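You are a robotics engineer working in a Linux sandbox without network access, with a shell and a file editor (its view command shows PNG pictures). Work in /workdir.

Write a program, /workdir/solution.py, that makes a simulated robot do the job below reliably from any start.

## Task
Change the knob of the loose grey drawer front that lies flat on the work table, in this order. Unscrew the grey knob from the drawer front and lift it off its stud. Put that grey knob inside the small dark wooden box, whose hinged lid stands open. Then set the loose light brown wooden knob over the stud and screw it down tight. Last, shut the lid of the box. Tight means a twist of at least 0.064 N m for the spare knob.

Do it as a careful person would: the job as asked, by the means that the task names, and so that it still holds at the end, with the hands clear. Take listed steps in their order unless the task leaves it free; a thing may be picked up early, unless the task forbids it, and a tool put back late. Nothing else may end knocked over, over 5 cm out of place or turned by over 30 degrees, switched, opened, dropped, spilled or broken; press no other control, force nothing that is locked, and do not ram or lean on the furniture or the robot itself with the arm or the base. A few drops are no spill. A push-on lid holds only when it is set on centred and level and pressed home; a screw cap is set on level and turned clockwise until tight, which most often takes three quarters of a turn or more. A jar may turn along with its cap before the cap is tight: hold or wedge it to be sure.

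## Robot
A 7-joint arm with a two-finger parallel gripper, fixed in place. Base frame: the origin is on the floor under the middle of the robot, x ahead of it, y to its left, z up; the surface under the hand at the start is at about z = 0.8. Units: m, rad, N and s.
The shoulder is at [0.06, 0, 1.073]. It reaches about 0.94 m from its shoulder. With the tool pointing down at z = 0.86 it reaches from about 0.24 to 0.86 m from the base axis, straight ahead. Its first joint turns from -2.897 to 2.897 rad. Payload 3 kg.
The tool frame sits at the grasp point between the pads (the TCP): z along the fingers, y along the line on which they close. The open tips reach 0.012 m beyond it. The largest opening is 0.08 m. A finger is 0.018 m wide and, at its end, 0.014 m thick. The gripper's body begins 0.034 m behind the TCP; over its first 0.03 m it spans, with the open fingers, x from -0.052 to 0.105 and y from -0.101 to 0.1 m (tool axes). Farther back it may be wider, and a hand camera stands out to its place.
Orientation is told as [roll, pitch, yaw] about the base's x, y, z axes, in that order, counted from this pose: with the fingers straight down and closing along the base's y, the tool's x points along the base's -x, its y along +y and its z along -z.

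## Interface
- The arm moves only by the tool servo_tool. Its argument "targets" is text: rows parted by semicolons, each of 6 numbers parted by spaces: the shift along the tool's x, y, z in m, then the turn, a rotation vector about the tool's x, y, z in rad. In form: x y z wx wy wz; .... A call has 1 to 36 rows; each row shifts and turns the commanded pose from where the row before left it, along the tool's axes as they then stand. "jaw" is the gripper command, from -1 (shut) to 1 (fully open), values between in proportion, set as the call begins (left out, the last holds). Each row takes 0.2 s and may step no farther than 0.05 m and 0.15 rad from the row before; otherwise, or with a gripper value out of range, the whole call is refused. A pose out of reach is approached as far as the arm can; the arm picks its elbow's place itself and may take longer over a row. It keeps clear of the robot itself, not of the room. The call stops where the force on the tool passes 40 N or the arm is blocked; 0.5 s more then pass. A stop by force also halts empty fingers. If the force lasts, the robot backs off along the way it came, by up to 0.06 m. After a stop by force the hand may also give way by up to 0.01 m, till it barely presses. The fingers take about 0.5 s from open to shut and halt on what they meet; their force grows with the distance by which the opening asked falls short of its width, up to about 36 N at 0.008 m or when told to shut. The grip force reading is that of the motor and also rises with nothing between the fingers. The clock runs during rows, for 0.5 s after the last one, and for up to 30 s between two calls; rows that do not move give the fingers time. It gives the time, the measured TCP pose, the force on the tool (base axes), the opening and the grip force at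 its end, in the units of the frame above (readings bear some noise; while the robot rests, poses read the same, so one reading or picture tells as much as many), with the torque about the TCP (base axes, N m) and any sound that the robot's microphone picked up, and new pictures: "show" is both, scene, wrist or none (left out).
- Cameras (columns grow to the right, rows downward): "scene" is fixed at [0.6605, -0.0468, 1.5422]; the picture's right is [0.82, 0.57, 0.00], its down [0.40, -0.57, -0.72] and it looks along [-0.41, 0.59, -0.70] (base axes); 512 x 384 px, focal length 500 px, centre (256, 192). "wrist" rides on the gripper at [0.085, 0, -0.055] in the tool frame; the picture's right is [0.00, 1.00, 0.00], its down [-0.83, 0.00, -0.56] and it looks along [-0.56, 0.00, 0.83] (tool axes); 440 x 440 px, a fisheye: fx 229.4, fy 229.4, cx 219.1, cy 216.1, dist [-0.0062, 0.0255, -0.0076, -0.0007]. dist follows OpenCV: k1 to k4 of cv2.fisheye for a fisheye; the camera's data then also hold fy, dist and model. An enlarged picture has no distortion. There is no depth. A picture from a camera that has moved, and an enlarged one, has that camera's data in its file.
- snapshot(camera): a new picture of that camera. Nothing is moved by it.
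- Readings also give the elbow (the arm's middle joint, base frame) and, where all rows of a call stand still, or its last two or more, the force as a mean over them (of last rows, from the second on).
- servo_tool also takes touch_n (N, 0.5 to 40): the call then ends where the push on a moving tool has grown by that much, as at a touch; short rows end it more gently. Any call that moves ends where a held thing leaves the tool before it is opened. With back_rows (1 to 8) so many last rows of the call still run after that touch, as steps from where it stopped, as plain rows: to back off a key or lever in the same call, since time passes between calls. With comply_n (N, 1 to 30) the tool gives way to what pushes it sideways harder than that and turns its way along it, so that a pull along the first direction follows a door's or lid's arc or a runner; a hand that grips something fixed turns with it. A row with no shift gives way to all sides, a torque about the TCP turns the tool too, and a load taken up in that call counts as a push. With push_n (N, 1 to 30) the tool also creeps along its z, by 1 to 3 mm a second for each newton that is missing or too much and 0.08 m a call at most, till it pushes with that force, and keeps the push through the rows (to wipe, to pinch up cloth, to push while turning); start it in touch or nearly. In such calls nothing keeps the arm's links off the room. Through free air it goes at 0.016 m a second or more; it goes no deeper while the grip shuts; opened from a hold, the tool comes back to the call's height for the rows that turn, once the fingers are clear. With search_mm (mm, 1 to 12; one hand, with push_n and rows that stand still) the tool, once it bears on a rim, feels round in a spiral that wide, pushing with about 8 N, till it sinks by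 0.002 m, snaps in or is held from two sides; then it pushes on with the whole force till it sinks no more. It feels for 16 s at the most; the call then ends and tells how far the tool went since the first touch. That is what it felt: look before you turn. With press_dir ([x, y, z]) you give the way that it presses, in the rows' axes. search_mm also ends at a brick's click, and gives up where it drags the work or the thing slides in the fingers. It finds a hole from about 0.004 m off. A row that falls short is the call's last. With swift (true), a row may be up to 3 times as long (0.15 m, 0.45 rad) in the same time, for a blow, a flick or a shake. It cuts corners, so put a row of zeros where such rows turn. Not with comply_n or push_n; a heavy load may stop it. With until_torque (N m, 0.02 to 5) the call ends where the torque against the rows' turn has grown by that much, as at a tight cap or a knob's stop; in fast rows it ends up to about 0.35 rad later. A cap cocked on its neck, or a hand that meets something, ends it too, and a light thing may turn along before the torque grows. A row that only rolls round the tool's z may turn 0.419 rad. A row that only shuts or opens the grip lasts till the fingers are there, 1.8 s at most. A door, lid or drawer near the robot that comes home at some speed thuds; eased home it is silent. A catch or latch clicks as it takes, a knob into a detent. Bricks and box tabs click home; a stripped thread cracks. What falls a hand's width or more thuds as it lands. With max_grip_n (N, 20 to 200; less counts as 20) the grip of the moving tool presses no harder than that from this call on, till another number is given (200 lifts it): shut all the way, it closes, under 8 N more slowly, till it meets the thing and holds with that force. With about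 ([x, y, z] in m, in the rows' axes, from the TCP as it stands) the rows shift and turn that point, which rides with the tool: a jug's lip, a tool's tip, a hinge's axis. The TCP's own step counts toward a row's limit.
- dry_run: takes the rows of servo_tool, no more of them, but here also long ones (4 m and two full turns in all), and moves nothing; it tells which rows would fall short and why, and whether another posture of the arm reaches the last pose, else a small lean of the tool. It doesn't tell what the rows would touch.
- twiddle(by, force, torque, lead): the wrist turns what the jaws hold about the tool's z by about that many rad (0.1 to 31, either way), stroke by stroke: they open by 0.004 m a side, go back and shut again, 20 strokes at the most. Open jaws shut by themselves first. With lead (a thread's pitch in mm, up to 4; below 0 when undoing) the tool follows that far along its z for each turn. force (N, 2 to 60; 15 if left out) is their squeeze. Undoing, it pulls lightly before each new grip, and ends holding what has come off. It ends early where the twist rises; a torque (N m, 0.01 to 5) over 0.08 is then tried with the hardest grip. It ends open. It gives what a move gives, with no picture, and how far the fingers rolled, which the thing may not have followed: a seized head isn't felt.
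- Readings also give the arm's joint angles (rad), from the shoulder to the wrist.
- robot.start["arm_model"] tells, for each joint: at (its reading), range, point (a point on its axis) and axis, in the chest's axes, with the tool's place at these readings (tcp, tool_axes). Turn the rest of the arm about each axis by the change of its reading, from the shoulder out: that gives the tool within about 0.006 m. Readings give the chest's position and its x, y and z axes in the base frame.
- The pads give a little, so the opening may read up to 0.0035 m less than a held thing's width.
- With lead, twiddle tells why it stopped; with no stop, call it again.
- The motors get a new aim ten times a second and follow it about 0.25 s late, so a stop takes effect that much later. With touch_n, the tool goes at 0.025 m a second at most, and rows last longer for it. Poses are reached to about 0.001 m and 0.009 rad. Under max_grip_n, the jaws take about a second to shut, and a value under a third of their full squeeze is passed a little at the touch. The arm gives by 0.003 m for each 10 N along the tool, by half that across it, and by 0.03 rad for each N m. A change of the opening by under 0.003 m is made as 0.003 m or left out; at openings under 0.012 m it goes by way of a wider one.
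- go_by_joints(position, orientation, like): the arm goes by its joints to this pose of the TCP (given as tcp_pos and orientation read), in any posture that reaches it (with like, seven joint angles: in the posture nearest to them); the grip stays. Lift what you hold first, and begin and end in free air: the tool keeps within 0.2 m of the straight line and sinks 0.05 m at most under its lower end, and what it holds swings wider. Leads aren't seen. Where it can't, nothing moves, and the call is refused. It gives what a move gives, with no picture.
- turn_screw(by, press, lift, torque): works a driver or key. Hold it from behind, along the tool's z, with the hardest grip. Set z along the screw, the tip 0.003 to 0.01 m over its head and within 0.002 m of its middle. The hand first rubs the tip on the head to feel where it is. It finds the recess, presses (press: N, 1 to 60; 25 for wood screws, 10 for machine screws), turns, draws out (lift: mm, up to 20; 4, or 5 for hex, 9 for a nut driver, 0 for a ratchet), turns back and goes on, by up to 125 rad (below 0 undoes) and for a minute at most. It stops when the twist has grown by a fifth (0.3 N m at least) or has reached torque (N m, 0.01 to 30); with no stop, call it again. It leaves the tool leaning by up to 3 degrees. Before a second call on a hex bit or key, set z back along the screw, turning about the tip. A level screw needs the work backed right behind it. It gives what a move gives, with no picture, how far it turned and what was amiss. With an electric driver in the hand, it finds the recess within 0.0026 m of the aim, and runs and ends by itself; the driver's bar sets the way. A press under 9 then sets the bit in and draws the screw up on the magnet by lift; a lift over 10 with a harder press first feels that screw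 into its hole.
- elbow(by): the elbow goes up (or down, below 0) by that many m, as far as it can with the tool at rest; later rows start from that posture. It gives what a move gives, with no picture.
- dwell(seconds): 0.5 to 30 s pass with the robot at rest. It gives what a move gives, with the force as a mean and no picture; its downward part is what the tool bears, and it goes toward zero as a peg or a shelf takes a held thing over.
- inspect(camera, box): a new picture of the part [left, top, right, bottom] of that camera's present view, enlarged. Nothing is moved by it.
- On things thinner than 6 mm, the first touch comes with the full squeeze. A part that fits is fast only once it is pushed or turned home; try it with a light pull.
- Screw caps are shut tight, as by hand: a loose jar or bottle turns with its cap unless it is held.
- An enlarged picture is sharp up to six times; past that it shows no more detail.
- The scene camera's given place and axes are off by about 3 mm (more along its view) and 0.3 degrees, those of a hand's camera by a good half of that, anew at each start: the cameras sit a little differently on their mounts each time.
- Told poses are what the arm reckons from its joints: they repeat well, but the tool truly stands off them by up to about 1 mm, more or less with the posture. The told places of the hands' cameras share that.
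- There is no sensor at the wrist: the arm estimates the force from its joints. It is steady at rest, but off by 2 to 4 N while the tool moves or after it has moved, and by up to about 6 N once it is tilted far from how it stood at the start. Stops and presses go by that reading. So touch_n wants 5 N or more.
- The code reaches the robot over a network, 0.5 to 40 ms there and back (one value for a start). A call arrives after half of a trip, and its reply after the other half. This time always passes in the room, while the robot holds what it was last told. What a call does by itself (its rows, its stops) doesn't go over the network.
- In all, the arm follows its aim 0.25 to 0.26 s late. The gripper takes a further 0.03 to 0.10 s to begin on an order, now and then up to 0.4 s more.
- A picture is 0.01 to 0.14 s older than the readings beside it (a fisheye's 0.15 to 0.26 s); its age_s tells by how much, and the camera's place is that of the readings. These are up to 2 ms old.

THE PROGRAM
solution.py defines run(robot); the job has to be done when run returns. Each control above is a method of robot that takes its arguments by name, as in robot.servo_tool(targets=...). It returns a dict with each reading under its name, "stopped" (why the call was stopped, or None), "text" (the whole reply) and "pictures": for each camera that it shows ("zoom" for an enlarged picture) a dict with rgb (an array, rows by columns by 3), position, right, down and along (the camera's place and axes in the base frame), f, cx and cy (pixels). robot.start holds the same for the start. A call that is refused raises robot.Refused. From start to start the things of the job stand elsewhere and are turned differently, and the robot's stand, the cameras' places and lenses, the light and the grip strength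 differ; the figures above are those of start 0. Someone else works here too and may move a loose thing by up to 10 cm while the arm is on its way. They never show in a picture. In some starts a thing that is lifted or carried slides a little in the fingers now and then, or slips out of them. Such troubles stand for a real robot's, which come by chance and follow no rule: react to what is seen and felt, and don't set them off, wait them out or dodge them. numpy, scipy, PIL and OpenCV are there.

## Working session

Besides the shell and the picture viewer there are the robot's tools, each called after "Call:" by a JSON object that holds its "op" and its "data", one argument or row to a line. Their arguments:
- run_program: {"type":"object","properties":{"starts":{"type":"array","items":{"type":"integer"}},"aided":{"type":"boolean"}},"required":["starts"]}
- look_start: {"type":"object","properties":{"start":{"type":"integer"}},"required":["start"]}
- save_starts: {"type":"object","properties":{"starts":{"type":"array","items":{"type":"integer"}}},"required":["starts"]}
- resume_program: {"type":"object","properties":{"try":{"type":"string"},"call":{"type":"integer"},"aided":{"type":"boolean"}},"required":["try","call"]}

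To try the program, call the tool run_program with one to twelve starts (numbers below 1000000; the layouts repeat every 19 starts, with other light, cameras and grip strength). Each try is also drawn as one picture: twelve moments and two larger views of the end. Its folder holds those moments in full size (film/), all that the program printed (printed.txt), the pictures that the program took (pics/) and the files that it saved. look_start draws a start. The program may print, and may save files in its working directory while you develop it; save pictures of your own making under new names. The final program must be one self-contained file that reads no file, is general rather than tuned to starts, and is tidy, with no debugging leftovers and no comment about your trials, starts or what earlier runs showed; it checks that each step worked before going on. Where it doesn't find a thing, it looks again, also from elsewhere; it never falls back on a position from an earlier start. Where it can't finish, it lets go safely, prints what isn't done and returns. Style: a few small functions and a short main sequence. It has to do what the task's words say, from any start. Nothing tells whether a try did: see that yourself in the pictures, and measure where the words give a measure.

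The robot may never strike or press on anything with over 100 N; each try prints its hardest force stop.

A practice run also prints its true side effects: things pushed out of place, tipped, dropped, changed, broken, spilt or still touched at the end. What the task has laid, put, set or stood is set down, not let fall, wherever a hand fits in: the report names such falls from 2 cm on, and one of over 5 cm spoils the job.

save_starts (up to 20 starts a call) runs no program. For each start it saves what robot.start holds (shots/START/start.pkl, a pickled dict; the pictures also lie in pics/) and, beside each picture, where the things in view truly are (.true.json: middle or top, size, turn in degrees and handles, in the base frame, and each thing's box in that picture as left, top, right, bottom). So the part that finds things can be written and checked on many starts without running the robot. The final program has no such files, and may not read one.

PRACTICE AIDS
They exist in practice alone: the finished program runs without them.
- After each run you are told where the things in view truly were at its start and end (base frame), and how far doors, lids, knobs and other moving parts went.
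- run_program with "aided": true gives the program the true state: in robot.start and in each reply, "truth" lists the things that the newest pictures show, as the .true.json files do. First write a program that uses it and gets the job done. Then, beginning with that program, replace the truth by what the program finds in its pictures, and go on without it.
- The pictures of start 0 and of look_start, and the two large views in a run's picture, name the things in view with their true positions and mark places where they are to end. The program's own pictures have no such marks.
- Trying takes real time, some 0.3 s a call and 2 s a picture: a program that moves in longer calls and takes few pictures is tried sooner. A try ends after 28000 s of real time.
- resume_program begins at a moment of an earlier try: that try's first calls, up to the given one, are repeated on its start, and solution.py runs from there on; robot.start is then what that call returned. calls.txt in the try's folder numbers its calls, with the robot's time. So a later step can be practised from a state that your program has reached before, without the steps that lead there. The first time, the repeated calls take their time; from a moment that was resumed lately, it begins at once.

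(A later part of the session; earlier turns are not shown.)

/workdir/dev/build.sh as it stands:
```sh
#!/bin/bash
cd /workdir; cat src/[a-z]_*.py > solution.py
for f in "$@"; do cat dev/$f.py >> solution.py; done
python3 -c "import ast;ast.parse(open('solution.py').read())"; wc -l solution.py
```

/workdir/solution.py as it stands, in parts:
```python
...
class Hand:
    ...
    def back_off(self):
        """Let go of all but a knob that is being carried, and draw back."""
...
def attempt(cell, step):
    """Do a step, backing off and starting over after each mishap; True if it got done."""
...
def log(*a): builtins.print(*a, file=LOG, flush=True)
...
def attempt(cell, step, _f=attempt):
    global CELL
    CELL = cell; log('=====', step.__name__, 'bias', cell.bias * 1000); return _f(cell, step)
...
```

```bash
cd /workdir; cut -c1-170 runs/046_start510/log.txt | grep -v "plan \|n3  " | sed -n 14,120p
dev/build.sh probe state resume; cat >> solution.py <<'EOF'
RUN='041_start501'
SCRIPT='''
hand.back_off()
log('front_yaw', np.degrees(cell.front_yaw))
attempt(cell, screw_on)
attempt(cell, shut_lid)
'''
EOF
```

```text
  7 pic p02 zoom
   see inbox NONE 0.26/0.00 err 72.4 -90.1 10.7 tilt 155/0
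  8 t401 n16  [0.2849, 0.6186, 1.0408] [0.0, 0.003, -0.026] F [-0.9, -0.2, -1.2]  T -0.06 w 0.0558 q7 1.152  
 10 pic p03 wrist
   see front OK 0.84/0.45 err 1.0 -2.2 0.0
 11 pic p04 zoom
   see old OK 0.20/0.19 err -238.4 257.9 30.2 tilt 155/0
 12 t410 n17  [0.2125, 0.7231, 0.8925] [0.002, 0.7, 0.063] F [1.3, -0.9, 0.9]  T -0.32 w 0.0558 q7 1.007  
 14 pic p05 zoom
   see old NONE 0.16/0.00 err -216.3 249.4 0.5 tilt 0/0
   see old NONE 0.19/0.00 err -208.4 241.3 -2.2 tilt 68/0
   see old NONE 0.21/0.00 err -215.0 251.3 3.4 tilt 139/0
   see old NONE 0.25/0.00 err -212.4 249.9 2.7 tilt 155/0
   see old NONE 0.21/0.00 err -214.4 246.6 0.5 tilt 180/0
 15 t419 n31  [0.1961, 0.7192, 0.9009] [-0.003, -0.403, -3.115] F [1.2, 0.8, -1.2]  T -0.18 w 0.0558 q7 -1.899  
 17 pic p06 zoom
   see old NONE 0.15/0.00 err -283.4 260.5 0.5 tilt 0/0
   see old NONE 0.15/0.08 err -208.5 241.2 -2.2 tilt 68/0
   see old NONE 0.22/0.00 err -280.8 260.6 3.4 tilt 139/0
   see old NONE 0.14/0.00 err -282.2 259.7 2.7 tilt 155/0
   see old NONE 0.14/0.00 err -273.5 250.3 0.5 tilt 180/0
 18 t425 n16  [0.1676, 0.7367, 0.9048] [0.0, 0.197, 1.569] F [-0.1, 0.1, -1.2]  T -0.21 w 0.0558 q7 -0.134  
 20 pic p07 zoom
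   see old NONE 0.16/0.00 err -218.3 249.8 0.5 tilt 0/0
   see old NONE 0.18/0.00 err -220.1 232.7 -2.2 tilt 68/0
   see old NONE 0.17/0.00 err -219.0 253.2 3.4 tilt 139/0
   see old NONE 0.20/0.00 err -215.9 248.5 2.7 tilt 155/0
   see old NONE 0.21/0.00 err -216.4 251.6 0.5 tilt 180/0
 21 t433 n28  [0.166, 0.7362, 0.9052] [0.0, -0.197, -1.51] F [-0.5, 0.9, -1.6]  T -0.1 w 0.0558 q7 -3.189  
 23 pic p08 zoom
   see old NONE 0.19/0.00 err -218.7 254.3 0.5 tilt 0/0
   see old NONE 0.21/0.00 err -214.4 247.8 -2.2 tilt 68/0
   see old NONE 0.19/0.00 err -220.1 251.4 3.4 tilt 139/0
   see old NONE 0.17/0.00 err -239.3 230.0 2.7 tilt 155/0
   see old NONE -0.01/0.00 err -219.0 245.3 0.5 tilt 180/0
 24 t439 n18  [0.3351, 0.5547, 1.2513] [0.002, -0.004, -2.037] F [-1.1, 1.4, -2.3]  T -0.04 w 0.0558 q7 -3.072  
 26 pic p09 wrist
 27 pic p10 zoom
   see old OK 0.57/0.00 err -0.6 -2.1 0.5 tilt 0/0
   see old OK 0.46/0.00 err 4.2 -9.9 -2.2 tilt 68/0
   see old OK 0.56/0.00 err -1.1 -1.3 3.4 tilt 139/0
   see old OK 0.64/0.00 err -2.0 -5.3 2.7 tilt 155/0
   see old OK 0.56/0.00 err 1.4 -8.8 0.5 tilt 180/0
 28 pic p11 zoom
   see old NONE 0.08/0.00 err -105.1 188.7 28.0 tilt 0/0
   see old NONE 0.09/0.00 err -107.2 187.2 25.3 tilt 68/0
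   see old NONE 0.11/0.00 err -105.1 183.3 30.9 tilt 139/0
   see old NONE 0.12/0.00 err -104.2 185.7 30.2 tilt 155/0
   see old NONE 0.11/0.00 err -104.9 182.4 28.0 tilt 180/0
 29 pic p12 zoom
   see old NONE 0.12/0.00 err 231.5 -137.9 0.5 tilt 0/0
   see old NONE 0.16/0.00 err 174.9 -148.4 -2.2 tilt 68/0
   see old NONE 0.12/0.10 err 178.1 -133.3 3.4 tilt 139/0
   see old NONE 0.10/0.10 err 239.7 -145.3 2.7 tilt 155/0
   see old NONE 0.09/0.00 err 178.8 -155.9 0.5 tilt 180/0
 30 t450 n36  [0.3983, 0.4687, 0.9491] [0.002, 0.004, 0.101] F [0.2, 1.5, -1.8]  T 0.02 w 0.0558 q7 0.857  
 31 t452 n9  [0.4084, 0.4533, 0.8786] [0.004, -0.004, -0.635] F [-0.4, -0.3, -1.9]  T -0.13 w 0.0558 q7 1.546  
 33 pic p13 zoom
   see old OK 0.64/0.00 err 2.9 -3.5 0.5 tilt 0/0
   see old OK 0.55/0.00 err 15.4 -9.0 -2.2 tilt 68/0
   see old OK 0.67/0.00 err 6.0 -3.9 3.4 tilt 139/0
   see old OK 0.56/0.00 err 8.0 -5.1 2.7 tilt 155/0
   see old OK 0.38/0.00 err 16.6 -10.8 0.5 tilt 180/0
 34 t463 n36  [0.3636, 0.4515, 0.8949] [-0.002, 0.594, -3.131] F [-1.05, 1.8, -1.96] M T -0.14 w 0.0558 q7 -1.1  
 35 t464 n2  [0.3827, 0.451, 0.8682] [0.002, 0.602, -3.131] F [0.0, 0.8, -0.7]  T -0.13 w 0.0558 q7 -1.044  
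 37 pic p14 zoom
   see old OK 0.67/0.00 err -0.6 -1.0 0.5 tilt 0/0
   see old OK 0.42/0.00 err -2.7 -1.4 -2.2 tilt 68/0
   see old OK 0.53/0.00 err -0.8 0.8 3.4 tilt 139/0
   see old OK 0.66/0.00 err -1.0 -2.5 2.7 tilt 155/0
   see old OK 0.50/0.00 err -4.2 0.6 0.5 tilt 180/0
 38 t474 n34  [0.3964, 0.4624, 0.8855] [0.001, -0.195, -0.225] F [-0.3, 2.1, -0.7]  T -0.11 w 0.0558 q7 1.466  
 40 pic p15 zoom
   see old OK 0.62/0.00 err 2.7 -2.2 0.5 tilt 0/0
   see old OK 0.42/0.00 err 18.8 -7.5 -2.2 tilt 68/0
   see old OK 0.48/0.00 err 8.3 -3.1 3.4 tilt 139/0
   see old OK 0.37/0.00 err 13.7 -8.6 2.7 tilt 155/0
   see old OK 0.42/0.00 err 22.8 -9.6 0.5 tilt 180/0
 41 t479 n12  [0.4054, 0.4621, 0.8862] [0.002, -0.106, -0.532] F [-1.5, 0.3, -0.7]  T -0.08 w 0.0558 q7 1.604  
 43 t481 n4  [0.4079, 0.4604, 0.8667] [0.0, -0.098, -0.533] F [-2.5, 1.6, -1.6]  T -0.23 w 0.0558 q7 1.595  
 44 t484 n12 {'touch_n': 7} [0.4102, 0.4593, 0.8268] [0.0, -0.098, -0.533] F [-0.6, 1.7, -1.9]  T -0.23 w 0.0558 q7 1.604  
 45 t485 n1 {'jaw': -1, 'max_grip_n': 30} [0.4105, 0.4591, 0.8267] [0.0, -0.105, -0.533] F [-1.75, 0.67, -1.18] M T -0.23 w 0.0347 q7 1.613  
 46 t487 n7  [0.4057, 0.4613, 0.8769] [0.0, -0.096, -0.532] F [-0.5, 0.1, -3.6]  T -0.22 w 0.0347 q7 1.593  
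   MOVED wooden knob [0.408, 0.461, 0.817] 88.0 -> [0.404, 0.462, 0.868] 88.0 1 None
 47 pic p16 scene
   see box NONE 0.25/0.22 err 131.2 -179.3 0.0
 48 t490 n10  [0.4771, 0.3741, 0.9357] [0.0, -0.002, -0.51] F [-0.7, 0.5, -2.7]  T -0.27 w 0.0347 q7 1.239  
   MOVED wooden knob [0.404, 0.462, 0.868] 88.0 -> [0.473, 0.376, 0.926] 89.0 6 None
 50 pic p17 wrist
   see box OK 0.65/0.00 err 0.6 -1.3 0.0
 52 t498 n25 {'touch_n': 7} [0.4921, 0.3683, 0.8431] [-0.002, 0.003, -0.512] F [-0.8, -1.8, -1.7]  T -0.08 w 0.0347 q7 1.201  
   release tilt 6
 53 t499 n1 {'jaw': 0.25} [0.4921, 0.3683, 0.8432] [-0.002, 0.003, -0.512] F [-0.76, -1.8, -1.62] M T -0.07 w 0.0496 q7 1.201  
 54 t502 n13  [0.4924, 0.3681, 1.05] [-0.002, 0.003, -0.512] F [-0.9, -0.3, -2.8]  T 0.03 w 0.0496 q7 1.213  
 55 t504 n5  [0.5636, 0.3243, 1.0502] [-0.001, -0.003, -0.518] F [-0.6, 0.3, -0.7]  T -0.06 w 0.0496 q7 1.084  
   MOVED wooden knob [0.473, 0.376, 0.926] 89.0 -> [0.489, 0.369, 0.825] 87.0 0 None
 57 pic p18 wrist
   see box OK 0.91/0.42 err -0.5 -4.0 0.0
 58 pic p19 zoom
   see inbox OK 1.04/0.00 err -0.3 -1.3 0.5 tilt 0/0
1287 solution.py
```

Call:
{"op": "resume_program", "data": {
  "try": "041_start501",
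  "call": 590,
  "aided": true
}}

```text
start 501: the program ran to its end; ended at 1228 s after 126 calls; force stops 0; side effects: none; picture: runs/047_start501/film.png
truly, at the start (base frame, m): spare drawer front middle [0.59, 0.285, 0.82], turned 90.0 degrees; wooden knob middle [0.59, 0.285, 0.845], turned 90.0 degrees; keepsake box middle [0.558, -0.059, 0.837], turned -100.0 degrees; keepsake box lid middle [0.623, -0.07, 0.925], turned to 100.0 degrees (shut 0.0, open 100.0); wood chip middle [0.53, -0.152, 0.802], turned 17.0 degrees
truly, at the end (base frame, m): spare drawer front middle [0.58, 0.285, 0.82], turned 79.0 degrees; wooden knob middle [0.544, -0.057, 0.825], turned 16.0 degrees; keepsake box middle [0.556, -0.059, 0.837], turned -100.0 degrees; keepsake box lid middle [0.555, -0.059, 0.882], turned to -0.0 degrees (shut 0.0, open 100.0); wood chip middle [0.69, -0.125, 0.802], turned 105.0 degrees; wood chip middle [0.53, -0.152, 0.802], turned 17.0 degrees; sanding block middle [0.74, -0.19, 0.815], turned 95.0 degrees; pine offcut middle [0.585, -0.3, 0.809], turned 90.0 degrees; sander switch middle [0.734, -0.348, 0.879], slid to 0.0 (shut 0.0, open 0.014); paint brush middle [0.865, -0.02, 0.808], turned 88.0 degrees; linen spray bottle trigger middle [0.849, 0.2, 0.98], turned to -0.0 degrees (shut 0.0, open 20.0); palm sander middle [0.793, -0.355, 0.865], turned -90.0 degrees; lid middle [0.99, -0.1, 0.899], turned -90.0 degrees; wood chip middle [0.675, -0.385, 0.802], turned 43.0 degrees; spare knob middle [0.58, 0.285, 0.845], turned 83.0 degrees; linen spray bottle middle [0.88, 0.2, 0.912], turned 0.0 degrees
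truly, parts that move: keepsake box lid turns from 0 (shut) to 100 (open) degrees: 100 at the start, -0 to 100 on the way, -0 at the end; linen spray bottle trigger turns from 0 (shut) to 20 (open) degrees: -0 at the start, -0 to -0 on the way, -0 at the end; desk fan vanes turns from 0 (shut) to 180 (open) degrees: 0 at the start, 0 to 0 on the way, 0 at the end; desk fan speed dial turns from 0 (shut) to 120 (open) degrees: 0 at the start, 0 to 0 on the way, 0 at the end; sander switch slides from 0 (shut) to 14 (open) mm: 0 at the start, 0 to 0 on the way, 0 at the end
screw_on: the drawer front had turned along with the knob
```

```bash
cd /workdir; cut -c1-210 runs/047_start501/log.txt | grep -v "plan " | sed -n 7,170p
```

```text
   see spare OK 0.82/0.74 err 165.8 -99.8 -27.5 tilt 0/0
  1 t1038 n3  [0.5822, 0.2825, 0.8538] [0.0, 0.0, -0.499] F [0.05, -0.65, 1.3] M T -0.09 w 0.0565 q7 0.899  
  2 t1039 n1 {'jaw': 0.3999999999999999} [0.5822, 0.2825, 0.8538] [0.0, 0.0, -0.499] F [0.06, -0.65, 1.28] M T -0.09 w 0.0565 q7 0.899  
  3 t1041 n5  [0.5823, 0.2819, 0.8995] [0.0, 0.0, -0.499] F [1.7, -0.8, -0.3]  T -0.03 w 0.0565 q7 0.918  
front_yaw 89.95382567013873
===== screw_on bias [0. 0. 0.]
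  4 t1048 n34  [0.5888, 0.2894, 1.0404] [0.0, -0.004, -2.831] F [1.3, 0.1, -0.3]  T -0.12 w 0.0565 q7 -2.909  
  5 t1049 n3  [0.589, 0.2894, 1.0396] [0.0, -0.004, -2.833] F [1.4, 0.6, 0.4]  T 0.01 w 0.0565 q7 -2.908  
  6 pic p01 wrist
   see front OK 0.68/0.48 err -1.7 3.8 0.0
  7 t1053 n8  [0.582, 0.2861, 0.9056] [0.0, 0.005, -2.832] F [0.4, -1.1, 0.1]  T 0.0 w 0.0565 q7 -2.871  
  8 t1054 n3  [0.5812, 0.2864, 0.9048] [0.0, 0.005, -2.832] F [0.8, -0.8, 0.4]  T 0.11 w 0.0565 q7 -2.869  
  9 pic p02 zoom
   see stud NONE 0.24/0.00 err -0.3 9.8 0.0
 10 t1056 n5  [0.5808, 0.2857, 0.9048] [0.0, -0.007, -2.833] F [1.7, -0.6, -0.7]  T 0.08 w 0.0565 q7 -2.873  
 11 t1057 n3  [0.5815, 0.2853, 0.9055] [0.0, 0.005, -2.833] F [0.4, -0.5, -0.7]  T -0.13 w 0.0565 q7 -2.871  
 12 pic p03 zoom
   see spare OK 0.95/0.00 err -1.9 1.1 -2.9 tilt 0/0
 13 t1061 n16 {'touch_n': 7} [0.5804, 0.2838, 0.8507] [0.001, -0.004, -2.831] F [0.8, -1.9, 1.7]  T -0.05 w 0.0565 q7 -2.848  
 14 t1062 n1 {'jaw': 0.3999999999999999} [0.5804, 0.2838, 0.8508] [0.002, -0.004, -2.833] F [0.79, -1.94, 1.77] M T -0.05 w 0.0565 q7 -2.848  
 15 t1062 n1  [0.5804, 0.2838, 0.8507] [0.002, -0.004, -2.833] F [0.8, -2.0, 1.7]  T -0.05 w 0.0565 q7 -2.848  
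 16 t1064 n3  [0.5816, 0.2832, 0.8508] [0.0, -0.004, -2.833] F [0.8, -1.2, 1.8]  T 0.02 w 0.0565 q7 -2.848  
 17 t1065 n1 {'jaw': -1, 'max_grip_n': 20} [0.5817, 0.2826, 0.851] [-0.002, -0.002, -2.833] F [0.49, -0.59, 1.52] M T 0.0 w 0.035 q7 -2.852  
 18 t1066 n3  [0.5817, 0.2826, 0.851] [-0.002, -0.002, -2.833] F [-2.2, -1.5, 7.4]  T -0.01 w 0.035 q7 -2.85  
 19 t1067 n24 {'until_torque': 0.18} [0.582, 0.2827, 0.8503] [0.0, 0.002, -2.838] F [0.8, -0.9, 0.8]  T 0.16 w 0.035 q7 -2.84  stopped in row 2: the torque grew by the amount asked; the commanded pose is now th
 20 t1068 n1 {'jaw': 0.3999999999999999} [0.5819, 0.2827, 0.8503] [-0.002, 0.002, -2.848] F [1.26, -1.36, 1.22] M T 0.06 w 0.056 q7 -2.831  
 21 t1069 n3  [0.5812, 0.2833, 0.8537] [-0.002, 0.002, -2.848] F [2.1, -0.2, 0.3]  T -0.11 w 0.056 q7 -2.831  
 22 t1070 n1 {'jaw': -1, 'max_grip_n': 30} [0.5813, 0.2832, 0.8538] [-0.002, 0.002, -2.848] F [2.32, -0.22, 0.55] M T -0.06 w 0.0345 q7 -2.831  
 23 t1072 n7  [0.5813, 0.2833, 0.8538] [-0.001, 0.001, -2.972] F [1.2, 0.7, -0.6]  T -0.1 w 0.0345 q7 -2.716  
 24 t1073 n1 {'jaw': 0.3999999999999999} [0.5813, 0.2833, 0.8538] [-0.001, 0.001, -2.972] F [1.39, 0.33, -0.57] M T -0.2 w 0.0555 q7 -2.716  
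   twist 0.10
 25 t1074 n1 {'jaw': 0.3999999999999999} [0.5813, 0.2833, 0.8538] [-0.001, 0.001, -2.972] F [1.43, 0.24, -0.54] M T -0.2 w 0.0555 q7 -2.716  
 26 t1075 n3  [0.5813, 0.2833, 0.8538] [-0.001, 0.001, -2.972] F [1.5, 0.3, -0.6]  T -0.19 w 0.0555 q7 -2.716  
 27 t1076 n1 {'jaw': -1, 'max_grip_n': 30} [0.5809, 0.2828, 0.8539] [0.003, -0.002, -2.972] F [1.05, -0.01, -0.56] M T -0.15 w 0.0345 q7 -2.714  
 28 t1078 n7  [0.5805, 0.283, 0.8537] [0.003, -0.004, -3.096] F [1.1, -0.5, 2.1]  T 0.22 w 0.0343 q7 -2.601  
 29 t1079 n1 {'jaw': 0.3999999999999999} [0.5806, 0.283, 0.8538] [0.004, -0.004, -3.105] F [0.82, -0.52, 1.7] M T 0.0 w 0.0563 q7 -2.592  
   twist 0.22
 30 t1080 n1 {'jaw': 0.3999999999999999} [0.5805, 0.283, 0.8538] [0.004, -0.004, -3.105] F [0.7, -0.51, 1.47] M T 0.0 w 0.0563 q7 -2.592  
 31 t1081 n3  [0.5818, 0.2835, 0.8527] [-0.005, 0.002, -3.105] F [-0.2, -0.7, 0.3]  T -0.04 w 0.0563 q7 -2.597  
 32 t1082 n1 {'jaw': -1, 'max_grip_n': 30} [0.5814, 0.2831, 0.8532] [-0.003, 0.002, -3.105] F [0.47, -1.04, 0.83] M T -0.04 w 0.0343 q7 -2.597  
 33 t1084 n4  [0.5809, 0.2826, 0.8533] [-0.004, 0.002, 3.121] F [-0.7, -1.8, 0.2]  T 0.05 w 0.0343 q7 -2.545  
 34 t1085 n1 {'jaw': 0.3999999999999999} [0.581, 0.2826, 0.8533] [-0.004, 0.002, 3.112] F [-0.39, -2.12, 0.09] M T -0.19 w 0.0563 q7 -2.536  
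   twist 0.24
 35 pic p04 wrist
   yaws 21.0 25.0 0.845 0.0
 36 t1092 n36  [0.5816, 0.2833, 1.0403] [-0.001, -0.004, -0.009] F [1.8, -1.1, -0.4]  T -0.11 w 0.0563 q7 0.515  
 37 t1094 n7  [0.5802, 0.2835, 1.0396] [-0.004, 0.002, -0.745] F [1.2, -2.4, 1.7]  T 0.16 w 0.0563 q7 1.243  
 38 t1096 n3  [0.5819, 0.2831, 1.0401] [-0.004, 0.002, -0.754] F [1.7, -0.6, 1.8]  T 0.11 w 0.0563 q7 1.248  
 39 pic p05 wrist
   see front OK 0.69/0.42 err -0.8 -1.0 0.0
 40 t1099 n8  [0.5808, 0.2829, 0.9049] [0.005, -0.004, -0.744] F [1.0, 0.3, 0.6]  T -0.03 w 0.0563 q7 1.216  
 41 t1100 n3  [0.5817, 0.2818, 0.9051] [-0.002, 0.002, -0.75] F [1.0, -0.4, -0.6]  T -0.22 w 0.0563 q7 1.218  
 42 pic p06 zoom
   see spare OK 0.94/0.00 err -0.1 -1.0 -1.7 tilt 0/0
 43 t1104 n15  [0.5819, 0.2816, 0.9053] [-0.002, -0.003, 0.751] F [1.3, -0.9, 1.0]  T -0.25 w 0.0563 q7 -0.201  
 44 t1105 n3  [0.5819, 0.2817, 0.9053] [-0.002, -0.003, 0.749] F [1.2, -0.9, 0.9]  T -0.23 w 0.0563 q7 -0.199  
 45 t1109 n15 {'touch_n': 7} [0.5816, 0.2818, 0.8531] [0.007, 0.002, 0.749] F [-0.3, -0.3, 0.9]  T 0.26 w 0.0563 q7 -0.19  
 46 t1110 n1 {'jaw': -1, 'max_grip_n': 30} [0.5816, 0.2818, 0.8531] [0.007, 0.002, 0.751] F [0.4, -0.1, 1.17] M T 0.28 w 0.0347 q7 -0.192  
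 47 t1111 n3  [0.5812, 0.2816, 0.8646] [0.007, 0.002, 0.751] F [1.1, -0.8, -5.2]  T -0.14 w 0.0347 q7 -0.195  
 48 t1115 n15  [0.5819, 0.2819, 0.8648] [0.003, 0.0, 1.949] F [0.7, -0.8, -4.5]  T -0.13 w 0.0347 q7 -1.288  
 49 t1116 n5 {'touch_n': 7} [0.5821, 0.2818, 0.8531] [0.003, 0.0, 1.958] F [0.9, -1.2, -4.1]  T -0.09 w 0.0347 q7 -1.286  
 50 t1117 n1 {'jaw': 0.3999999999999999} [0.5814, 0.2824, 0.8534] [0.003, 0.0, 1.958] F [1.4, -0.53, -0.55] M T -0.03 w 0.0555 q7 -1.285  
## screw_on: the drawer front had turned along with the knob
 51 t1118 n3  [0.5813, 0.2824, 0.8532] [0.003, 0.0, 1.958] F [1.77, -0.1, 0.5] M T -0.03 w 0.0555 q7 -1.285  
 52 t1119 n1 {'jaw': 0.3999999999999999} [0.5813, 0.2824, 0.8532] [0.003, 0.0, 1.958] F [1.77, -0.1, 0.51] M T -0.03 w 0.0555 q7 -1.285  
 53 t1121 n5  [0.5816, 0.2817, 0.9001] [0.003, 0.0, 1.956] F [0.0, -0.4, 0.6]  T -0.08 w 0.0555 q7 -1.319  
 54 t1124 n14  [0.5818, 0.2817, 1.0407] [-0.004, 0.005, -2.843] F [0.7, -2.4, 0.3]  T -0.05 w 0.0555 q7 -2.854  
 55 t1125 n3  [0.5817, 0.2818, 1.0394] [0.004, -0.002, -2.836] F [1.1, -1.1, 1.2]  T -0.02 w 0.0555 q7 -2.854  
 56 pic p07 wrist
   see front OK 0.70/0.43 err -1.6 1.5 0.0
 57 t1129 n6  [0.5803, 0.2858, 0.9053] [-0.002, 0.0, -2.836] F [1.0, -0.7, 0.7]  T 0.06 w 0.0555 q7 -2.733  
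 58 t1130 n3  [0.5803, 0.2858, 0.9055] [-0.002, 0.0, -2.836] F [1.0, -0.8, 0.7]  T 0.06 w 0.0555 q7 -2.733  
 59 pic p08 zoom
   see stud NONE 0.14/0.00 err 4.0 15.7 0.0
 60 t1131 n3  [0.5804, 0.2857, 0.9045] [-0.002, 0.0, -2.836] F [0.7, -0.3, 0.7]  T 0.06 w 0.0555 q7 -2.733  
 61 t1132 n3  [0.58, 0.2852, 0.905] [0.002, -0.003, -2.843] F [0.1, 0.3, 0.1]  T 0.04 w 0.0555 q7 -2.726  
 62 pic p09 zoom
   see spare OK 0.98/0.00 err -3.1 0.2 -3.2 tilt 0/0
 63 t1136 n16 {'touch_n': 7} [0.5788, 0.2845, 0.8504] [0.002, -0.004, -2.834] F [1.7, 0.3, 1.5]  T 0.16 w 0.0555 q7 -2.677  
 64 t1137 n1 {'jaw': 0.3999999999999999} [0.5789, 0.2845, 0.8505] [0.002, -0.004, -2.834] F [1.71, 0.32, 1.46] M T 0.16 w 0.0555 q7 -2.677  
 65 t1138 n1  [0.5788, 0.2845, 0.8505] [0.002, -0.003, -2.843] F [1.6, -0.3, 2.1]  T 0.19 w 0.0555 q7 -2.67  
 66 t1139 n3  [0.5789, 0.284, 0.8506] [-0.005, 0.002, -2.834] F [1.1, -1.0, 1.9]  T 0.04 w 0.0555 q7 -2.683  
 67 t1140 n1 {'jaw': -1, 'max_grip_n': 20} [0.5792, 0.284, 0.8508] [-0.005, 0.002, -2.834] F [1.32, -1.2, 1.95] M T 0.02 w 0.0345 q7 -2.683  
 68 t1142 n3  [0.5792, 0.284, 0.8507] [-0.005, 0.003, -2.834] F [-1.0, -2.5, 8.5]  T 0.01 w 0.0345 q7 -2.681  
 69 t1142 n24 {'until_torque': 0.18} [0.5797, 0.2843, 0.8503] [-0.003, 0.007, -2.857] F [0.5, -1.1, 1.3]  T 0.05 w 0.035 q7 -2.656  stopped in row 2: the torque grew by the amount asked; the commanded pose is n
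 70 t1143 n1 {'jaw': 0.3999999999999999} [0.5797, 0.2843, 0.8503] [-0.003, 0.007, -2.859] F [0.77, -0.98, 1.31] M T -0.06 w 0.056 q7 -2.655  
 71 t1144 n3  [0.5789, 0.2844, 0.8537] [0.002, 0.0, -2.859] F [1.8, 0.4, 1.0]  T -0.13 w 0.056 q7 -2.655  
 72 t1146 n1 {'jaw': -1, 'max_grip_n': 30} [0.579, 0.2843, 0.8537] [0.002, 0.0, -2.859] F [1.77, 0.2, 1.33] M T -0.13 w 0.0347 q7 -2.655  
 73 t1148 n7  [0.5787, 0.2845, 0.8537] [0.002, 0.0, -2.985] F [1.0, -1.0, 0.9]  T 0.22 w 0.0347 q7 -2.541  
 74 t1148 n1 {'jaw': 0.3999999999999999} [0.5787, 0.2845, 0.8536] [0.002, 0.0, -2.993] F [1.22, -1.1, 0.89] M T -0.14 w 0.0555 q7 -2.534  
   twist 0.36
 75 t1149 n1 {'jaw': 0.3999999999999999} [0.5787, 0.2845, 0.8537] [0.002, 0.0, -2.993] F [1.5, -1.09, 0.76] M T -0.14 w 0.0555 q7 -2.534  
 76 t1150 n3  [0.5796, 0.2838, 0.8537] [0.002, 0.0, -2.993] F [0.3, -1.4, 0.9]  T 0.05 w 0.0555 q7 -2.536  
 77 t1152 n1 {'jaw': -1, 'max_grip_n': 30} [0.5795, 0.284, 0.8537] [0.002, 0.0, -2.993] F [0.63, -1.1, 0.88] M T 0.07 w 0.0347 q7 -2.536  
 78 t1153 n4  [0.5794, 0.2836, 0.8537] [0.0, -0.002, -3.056] F [1.7, -0.1, 1.2]  T 0.36 w 0.0347 q7 -2.48  
 79 t1154 n1 {'jaw': 0.3999999999999999} [0.5794, 0.2836, 0.8537] [0.0, -0.002, -3.065] F [1.56, -0.35, 1.02] M T 0.22 w 0.0555 q7 -2.471  
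   twist 0.14
 80 t1155 n1 {'jaw': 0.3999999999999999} [0.5794, 0.2836, 0.8537] [0.0, -0.002, -3.065] F [1.49, -0.43, 0.96] M T 0.22 w 0.0555 q7 -2.471  
 81 t1155 n1  [0.5793, 0.2846, 0.8532] [0.002, -0.002, -2.83] F [-0.9, 0.0, 1.4]  T 0.04 w 0.0555 q7 -2.679  
 82 t1156 n3  [0.5788, 0.2833, 0.8542] [-0.005, 0.005, -2.845] F [0.9, -0.9, 0.4]  T -0.09 w 0.0555 q7 -2.672  
 83 t1158 n1 {'jaw': -1, 'max_grip_n': 20} [0.5788, 0.2833, 0.8542] [-0.005, 0.005, -2.843] F [0.9, -0.95, 0.34] M T -0.07 w 0.0347 q7 -2.674  
 84 t1159 n3  [0.5788, 0.2833, 0.8542] [-0.006, 0.007, -2.845] F [-1.3, -2.1, 6.9]  T -0.1 w 0.0347 q7 -2.67  
 85 t1160 n24 {'until_torque': 0.18} [0.5795, 0.2834, 0.8529] [0.002, 0.004, -2.918] F [-1.0, -0.5, 1.0]  T 0.07 w 0.0349 q7 -2.597  stopped in row 2: the torque grew by the amount asked; the commanded pose is 
 86 t1161 n1 {'jaw': 0.3999999999999999} [0.5795, 0.2833, 0.854] [0.002, 0.003, -2.927] F [-0.05, -0.7, -0.4] M T 0.04 w 0.0559 q7 -2.59  
 87 t1162 n3  [0.5793, 0.2847, 0.8527] [0.002, 0.003, -2.927] F [0.2, -0.5, -0.5]  T 0.1 w 0.0559 q7 -2.587  
 88 t1164 n1 {'jaw': -1, 'max_grip_n': 30} [0.579, 0.2844, 0.8529] [-0.002, -0.002, -2.927] F [-0.21, -0.9, 0.12] M T -0.03 w 0.0347 q7 -2.592  
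 89 t1165 n7  [0.579, 0.2846, 0.8529] [-0.002, -0.002, -3.049] F [1.2, -1.3, -0.4]  T -0.04 w 0.0347 q7 -2.48  
 90 t1166 n1 {'jaw': 0.3999999999999999} [0.579, 0.2845, 0.8528] [-0.002, -0.002, -3.049] F [1.1, -1.47, -0.44] M T -0.12 w 0.0557 q7 -2.48  
   twist 0.08
 91 t1167 n1 {'jaw': 0.3999999999999999} [0.579, 0.2845, 0.8529] [-0.002, -0.002, -3.049] F [1.1, -1.49, -0.43] M T -0.12 w 0.0557 q7 -2.48  
 92 t1168 n3  [0.5788, 0.2846, 0.8541] [-0.002, -0.002, -3.049] F [1.6, -0.6, 0.3]  T -0.03 w 0.0557 q7 -2.482  
 93 t1169 n1 {'jaw': -1, 'max_grip_n': 30} [0.5787, 0.2845, 0.8541] [-0.002, -0.002, -3.049] F [1.61, -0.56, 0.41] M T -0.02 w 0.0347 q7 -2.482  
 94 t1171 n7  [0.5783, 0.2847, 0.8541] [0.0, 0.0, 3.114] F [-0.3, -1.2, 0.2]  T 0.34 w 0.0347 q7 -2.37  
 95 t1172 n1 {'jaw': 0.3999999999999999} [0.5785, 0.2846, 0.8534] [0.0, 0.0, 3.1] F [0.16, -0.97, 0.42] M T 0.14 w 0.0557 q7 -2.358  
   twist 0.20
 96 t1173 n1 {'jaw': 0.3999999999999999} [0.5785, 0.2846, 0.8535] [0.0, 0.0, 3.1] F [0.4, -0.47, 0.66] M T 0.14 w 0.0557 q7 -2.358  
 97 t1174 n3  [0.5793, 0.2842, 0.8533] [0.0, 0.0, 3.1] F [1.9, 0.4, 1.0]  T 0.01 w 0.0557 q7 -2.36  
 98 t1175 n1 {'jaw': -1, 'max_grip_n': 30} [0.5793, 0.2844, 0.8533] [0.002, 0.0, 3.1] F [1.99, 0.6, 1.04] M T 0.04 w 0.0348 q7 -2.358  
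 99 t1177 n4  [0.5793, 0.2843, 0.8533] [0.0, -0.002, 3.044] F [1.6, -1.9, 0.1]  T 0.2 w 0.0348 q7 -2.309  
100 t1178 n1 {'jaw': 0.3999999999999999} [0.5793, 0.2842, 0.8533] [0.0, -0.002, 3.027] F [0.57, -1.11, -0.27] M T 0.03 w 0.0558 q7 -2.293  
   twist 0.17
101 pic p10 wrist
   yaws 79.0 83.0 0.845 0.0
102 t1186 n36  [0.5783, 0.2845, 1.0413] [0.0, -0.007, -0.75] F [0.8, -0.8, -1.3]  T -0.14 w 0.0558 q7 1.272  
103 t1187 n3  [0.579, 0.2842, 1.0397] [-0.004, 0.002, -0.757] F [0.5, -1.4, -1.2]  T -0.23 w 0.0558 q7 1.274  
104 pic p11 wrist
   see front OK 0.72/0.34 err -0.6 -2.0 0.0
105 t1190 n6  [0.5798, 0.2835, 0.9047] [0.002, 0.005, -0.758] F [1.2, -1.8, 0.8]  T -0.04 w 0.0558 q7 1.29  
106 t1191 n3  [0.5791, 0.2827, 0.9049] [0.005, -0.003, -0.749] F [0.4, -0.9, -0.9]  T 0.16 w 0.0558 q7 1.288  
107 pic p12 zoom
   see spare OK 0.94/0.00 err -0.5 -1.8 -2.1 tilt 0/0
===== shut_lid bias [0. 0. 0.]
108 t1195 n13  [0.6287, -0.062, 1.0516] [-0.002, -0.002, -0.167] F [0.3, -1.0, -0.7]  T 0.05 w 0.0558 q7 0.054  
109 t1196 n3  [0.6293, -0.0606, 1.0494] [-0.004, -0.002, -0.167] F [1.1, -0.1, 1.8]  T 0.16 w 0.0558 q7 0.058  
110 pic p13 wrist
   see tab NONE 0.18/0.00
111 t1198 n7  [0.6285, -0.0621, 1.0499] [0.0, 0.007, -0.176] F [1.3, -0.3, 1.0]  T -0.06 w 0.0558 q7 0.061  
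112 t1199 n3  [0.6294, -0.0627, 1.0496] [0.005, -0.005, -0.168] F [0.3, 0.2, 1.0]  T -0.01 w 0.0558 q7 0.049  
113 pic p14 wrist
   see box OK 0.85/0.37 err -0.4 -0.9 0.0
114 pic p15 zoom
   see inbox OK 1.06/0.00 err 0.0 -1.2 0.5 tilt 0/0
115 t1202 n5  [0.6307, -0.0728, 1.0309] [-0.003, 0.002, -0.176] F [0.6, -0.4, 0.2]  T -0.08 w 0.0558 q7 0.044  
116 t1204 n3  [0.6305, -0.0726, 1.03] [-0.003, 0.002, -0.176] F [0.9, -0.8, 0.3]  T -0.09 w 0.0558 q7 0.044  
117 t1206 n12 {'touch_n': 7} [0.6311, -0.0724, 0.9899] [0.003, 0.0, -0.171] F [1.3, -0.7, 1.0]  T 0.04 w 0.0558 q7 0.028  
118 t1208 n1 {'jaw': -1, 'max_grip_n': 20} [0.6312, -0.0723, 0.9899] [0.001, 0.0, -0.171] F [1.31, -0.62, 0.92] M T 0.03 w 0.0299 q7 0.028  
119 t1214 n25  [0.4977, -0.0491, 0.9072] [0.002, -0.003, -0.171] F [0.3, -0.8, 0.3]  T 0.3 w 0.0298 q7 0.061  
120 t1221 n35 {'touch_n': 6} [0.495, -0.0486, 0.8884] [0.004, 0.002, -0.175] F [0.1, -1.9, 1.7]  T -0.04 w 0.0298 q7 0.056  stopped in row 34: the force on the tool changed by as much as was asked; the commande
121 t1222 n1 {'jaw': 0.3999999999999999} [0.495, -0.0486, 0.8884] [0.004, 0.002, -0.175] F [0.55, -1.95, 1.51] M T -0.02 w 0.0558 q7 0.056  
122 t1224 n11  [0.4949, -0.0493, 1.0505] [0.004, 0.002, -0.175] F [1.4, -0.9, 1.3]  T -0.21 w 0.0558 q7 0.079  
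123 t1227 n8  [0.6269, -0.0725, 1.0494] [0.002, -0.002, -0.176] F [0.6, 0.3, 0.2]  T -0.03 w 0.0558 q7 0.04  
124 t1228 n3  [0.6257, -0.0718, 1.0504] [-0.007, 0.0, -0.174] F [0.7, 0.7, 1.0]  T 0.18 w 0.0558 q7 0.049  
   MOVED keepsake box lid [0.623, -0.07, 0.925] None -> [0.555, -0.059, 0.882] None None -0.0
125 pic p16 wrist
   see tab OK 0.77/0.00
```

```bash
cd /workdir; dev/build.sh probe torture
```

```text
1267 solution.py
```

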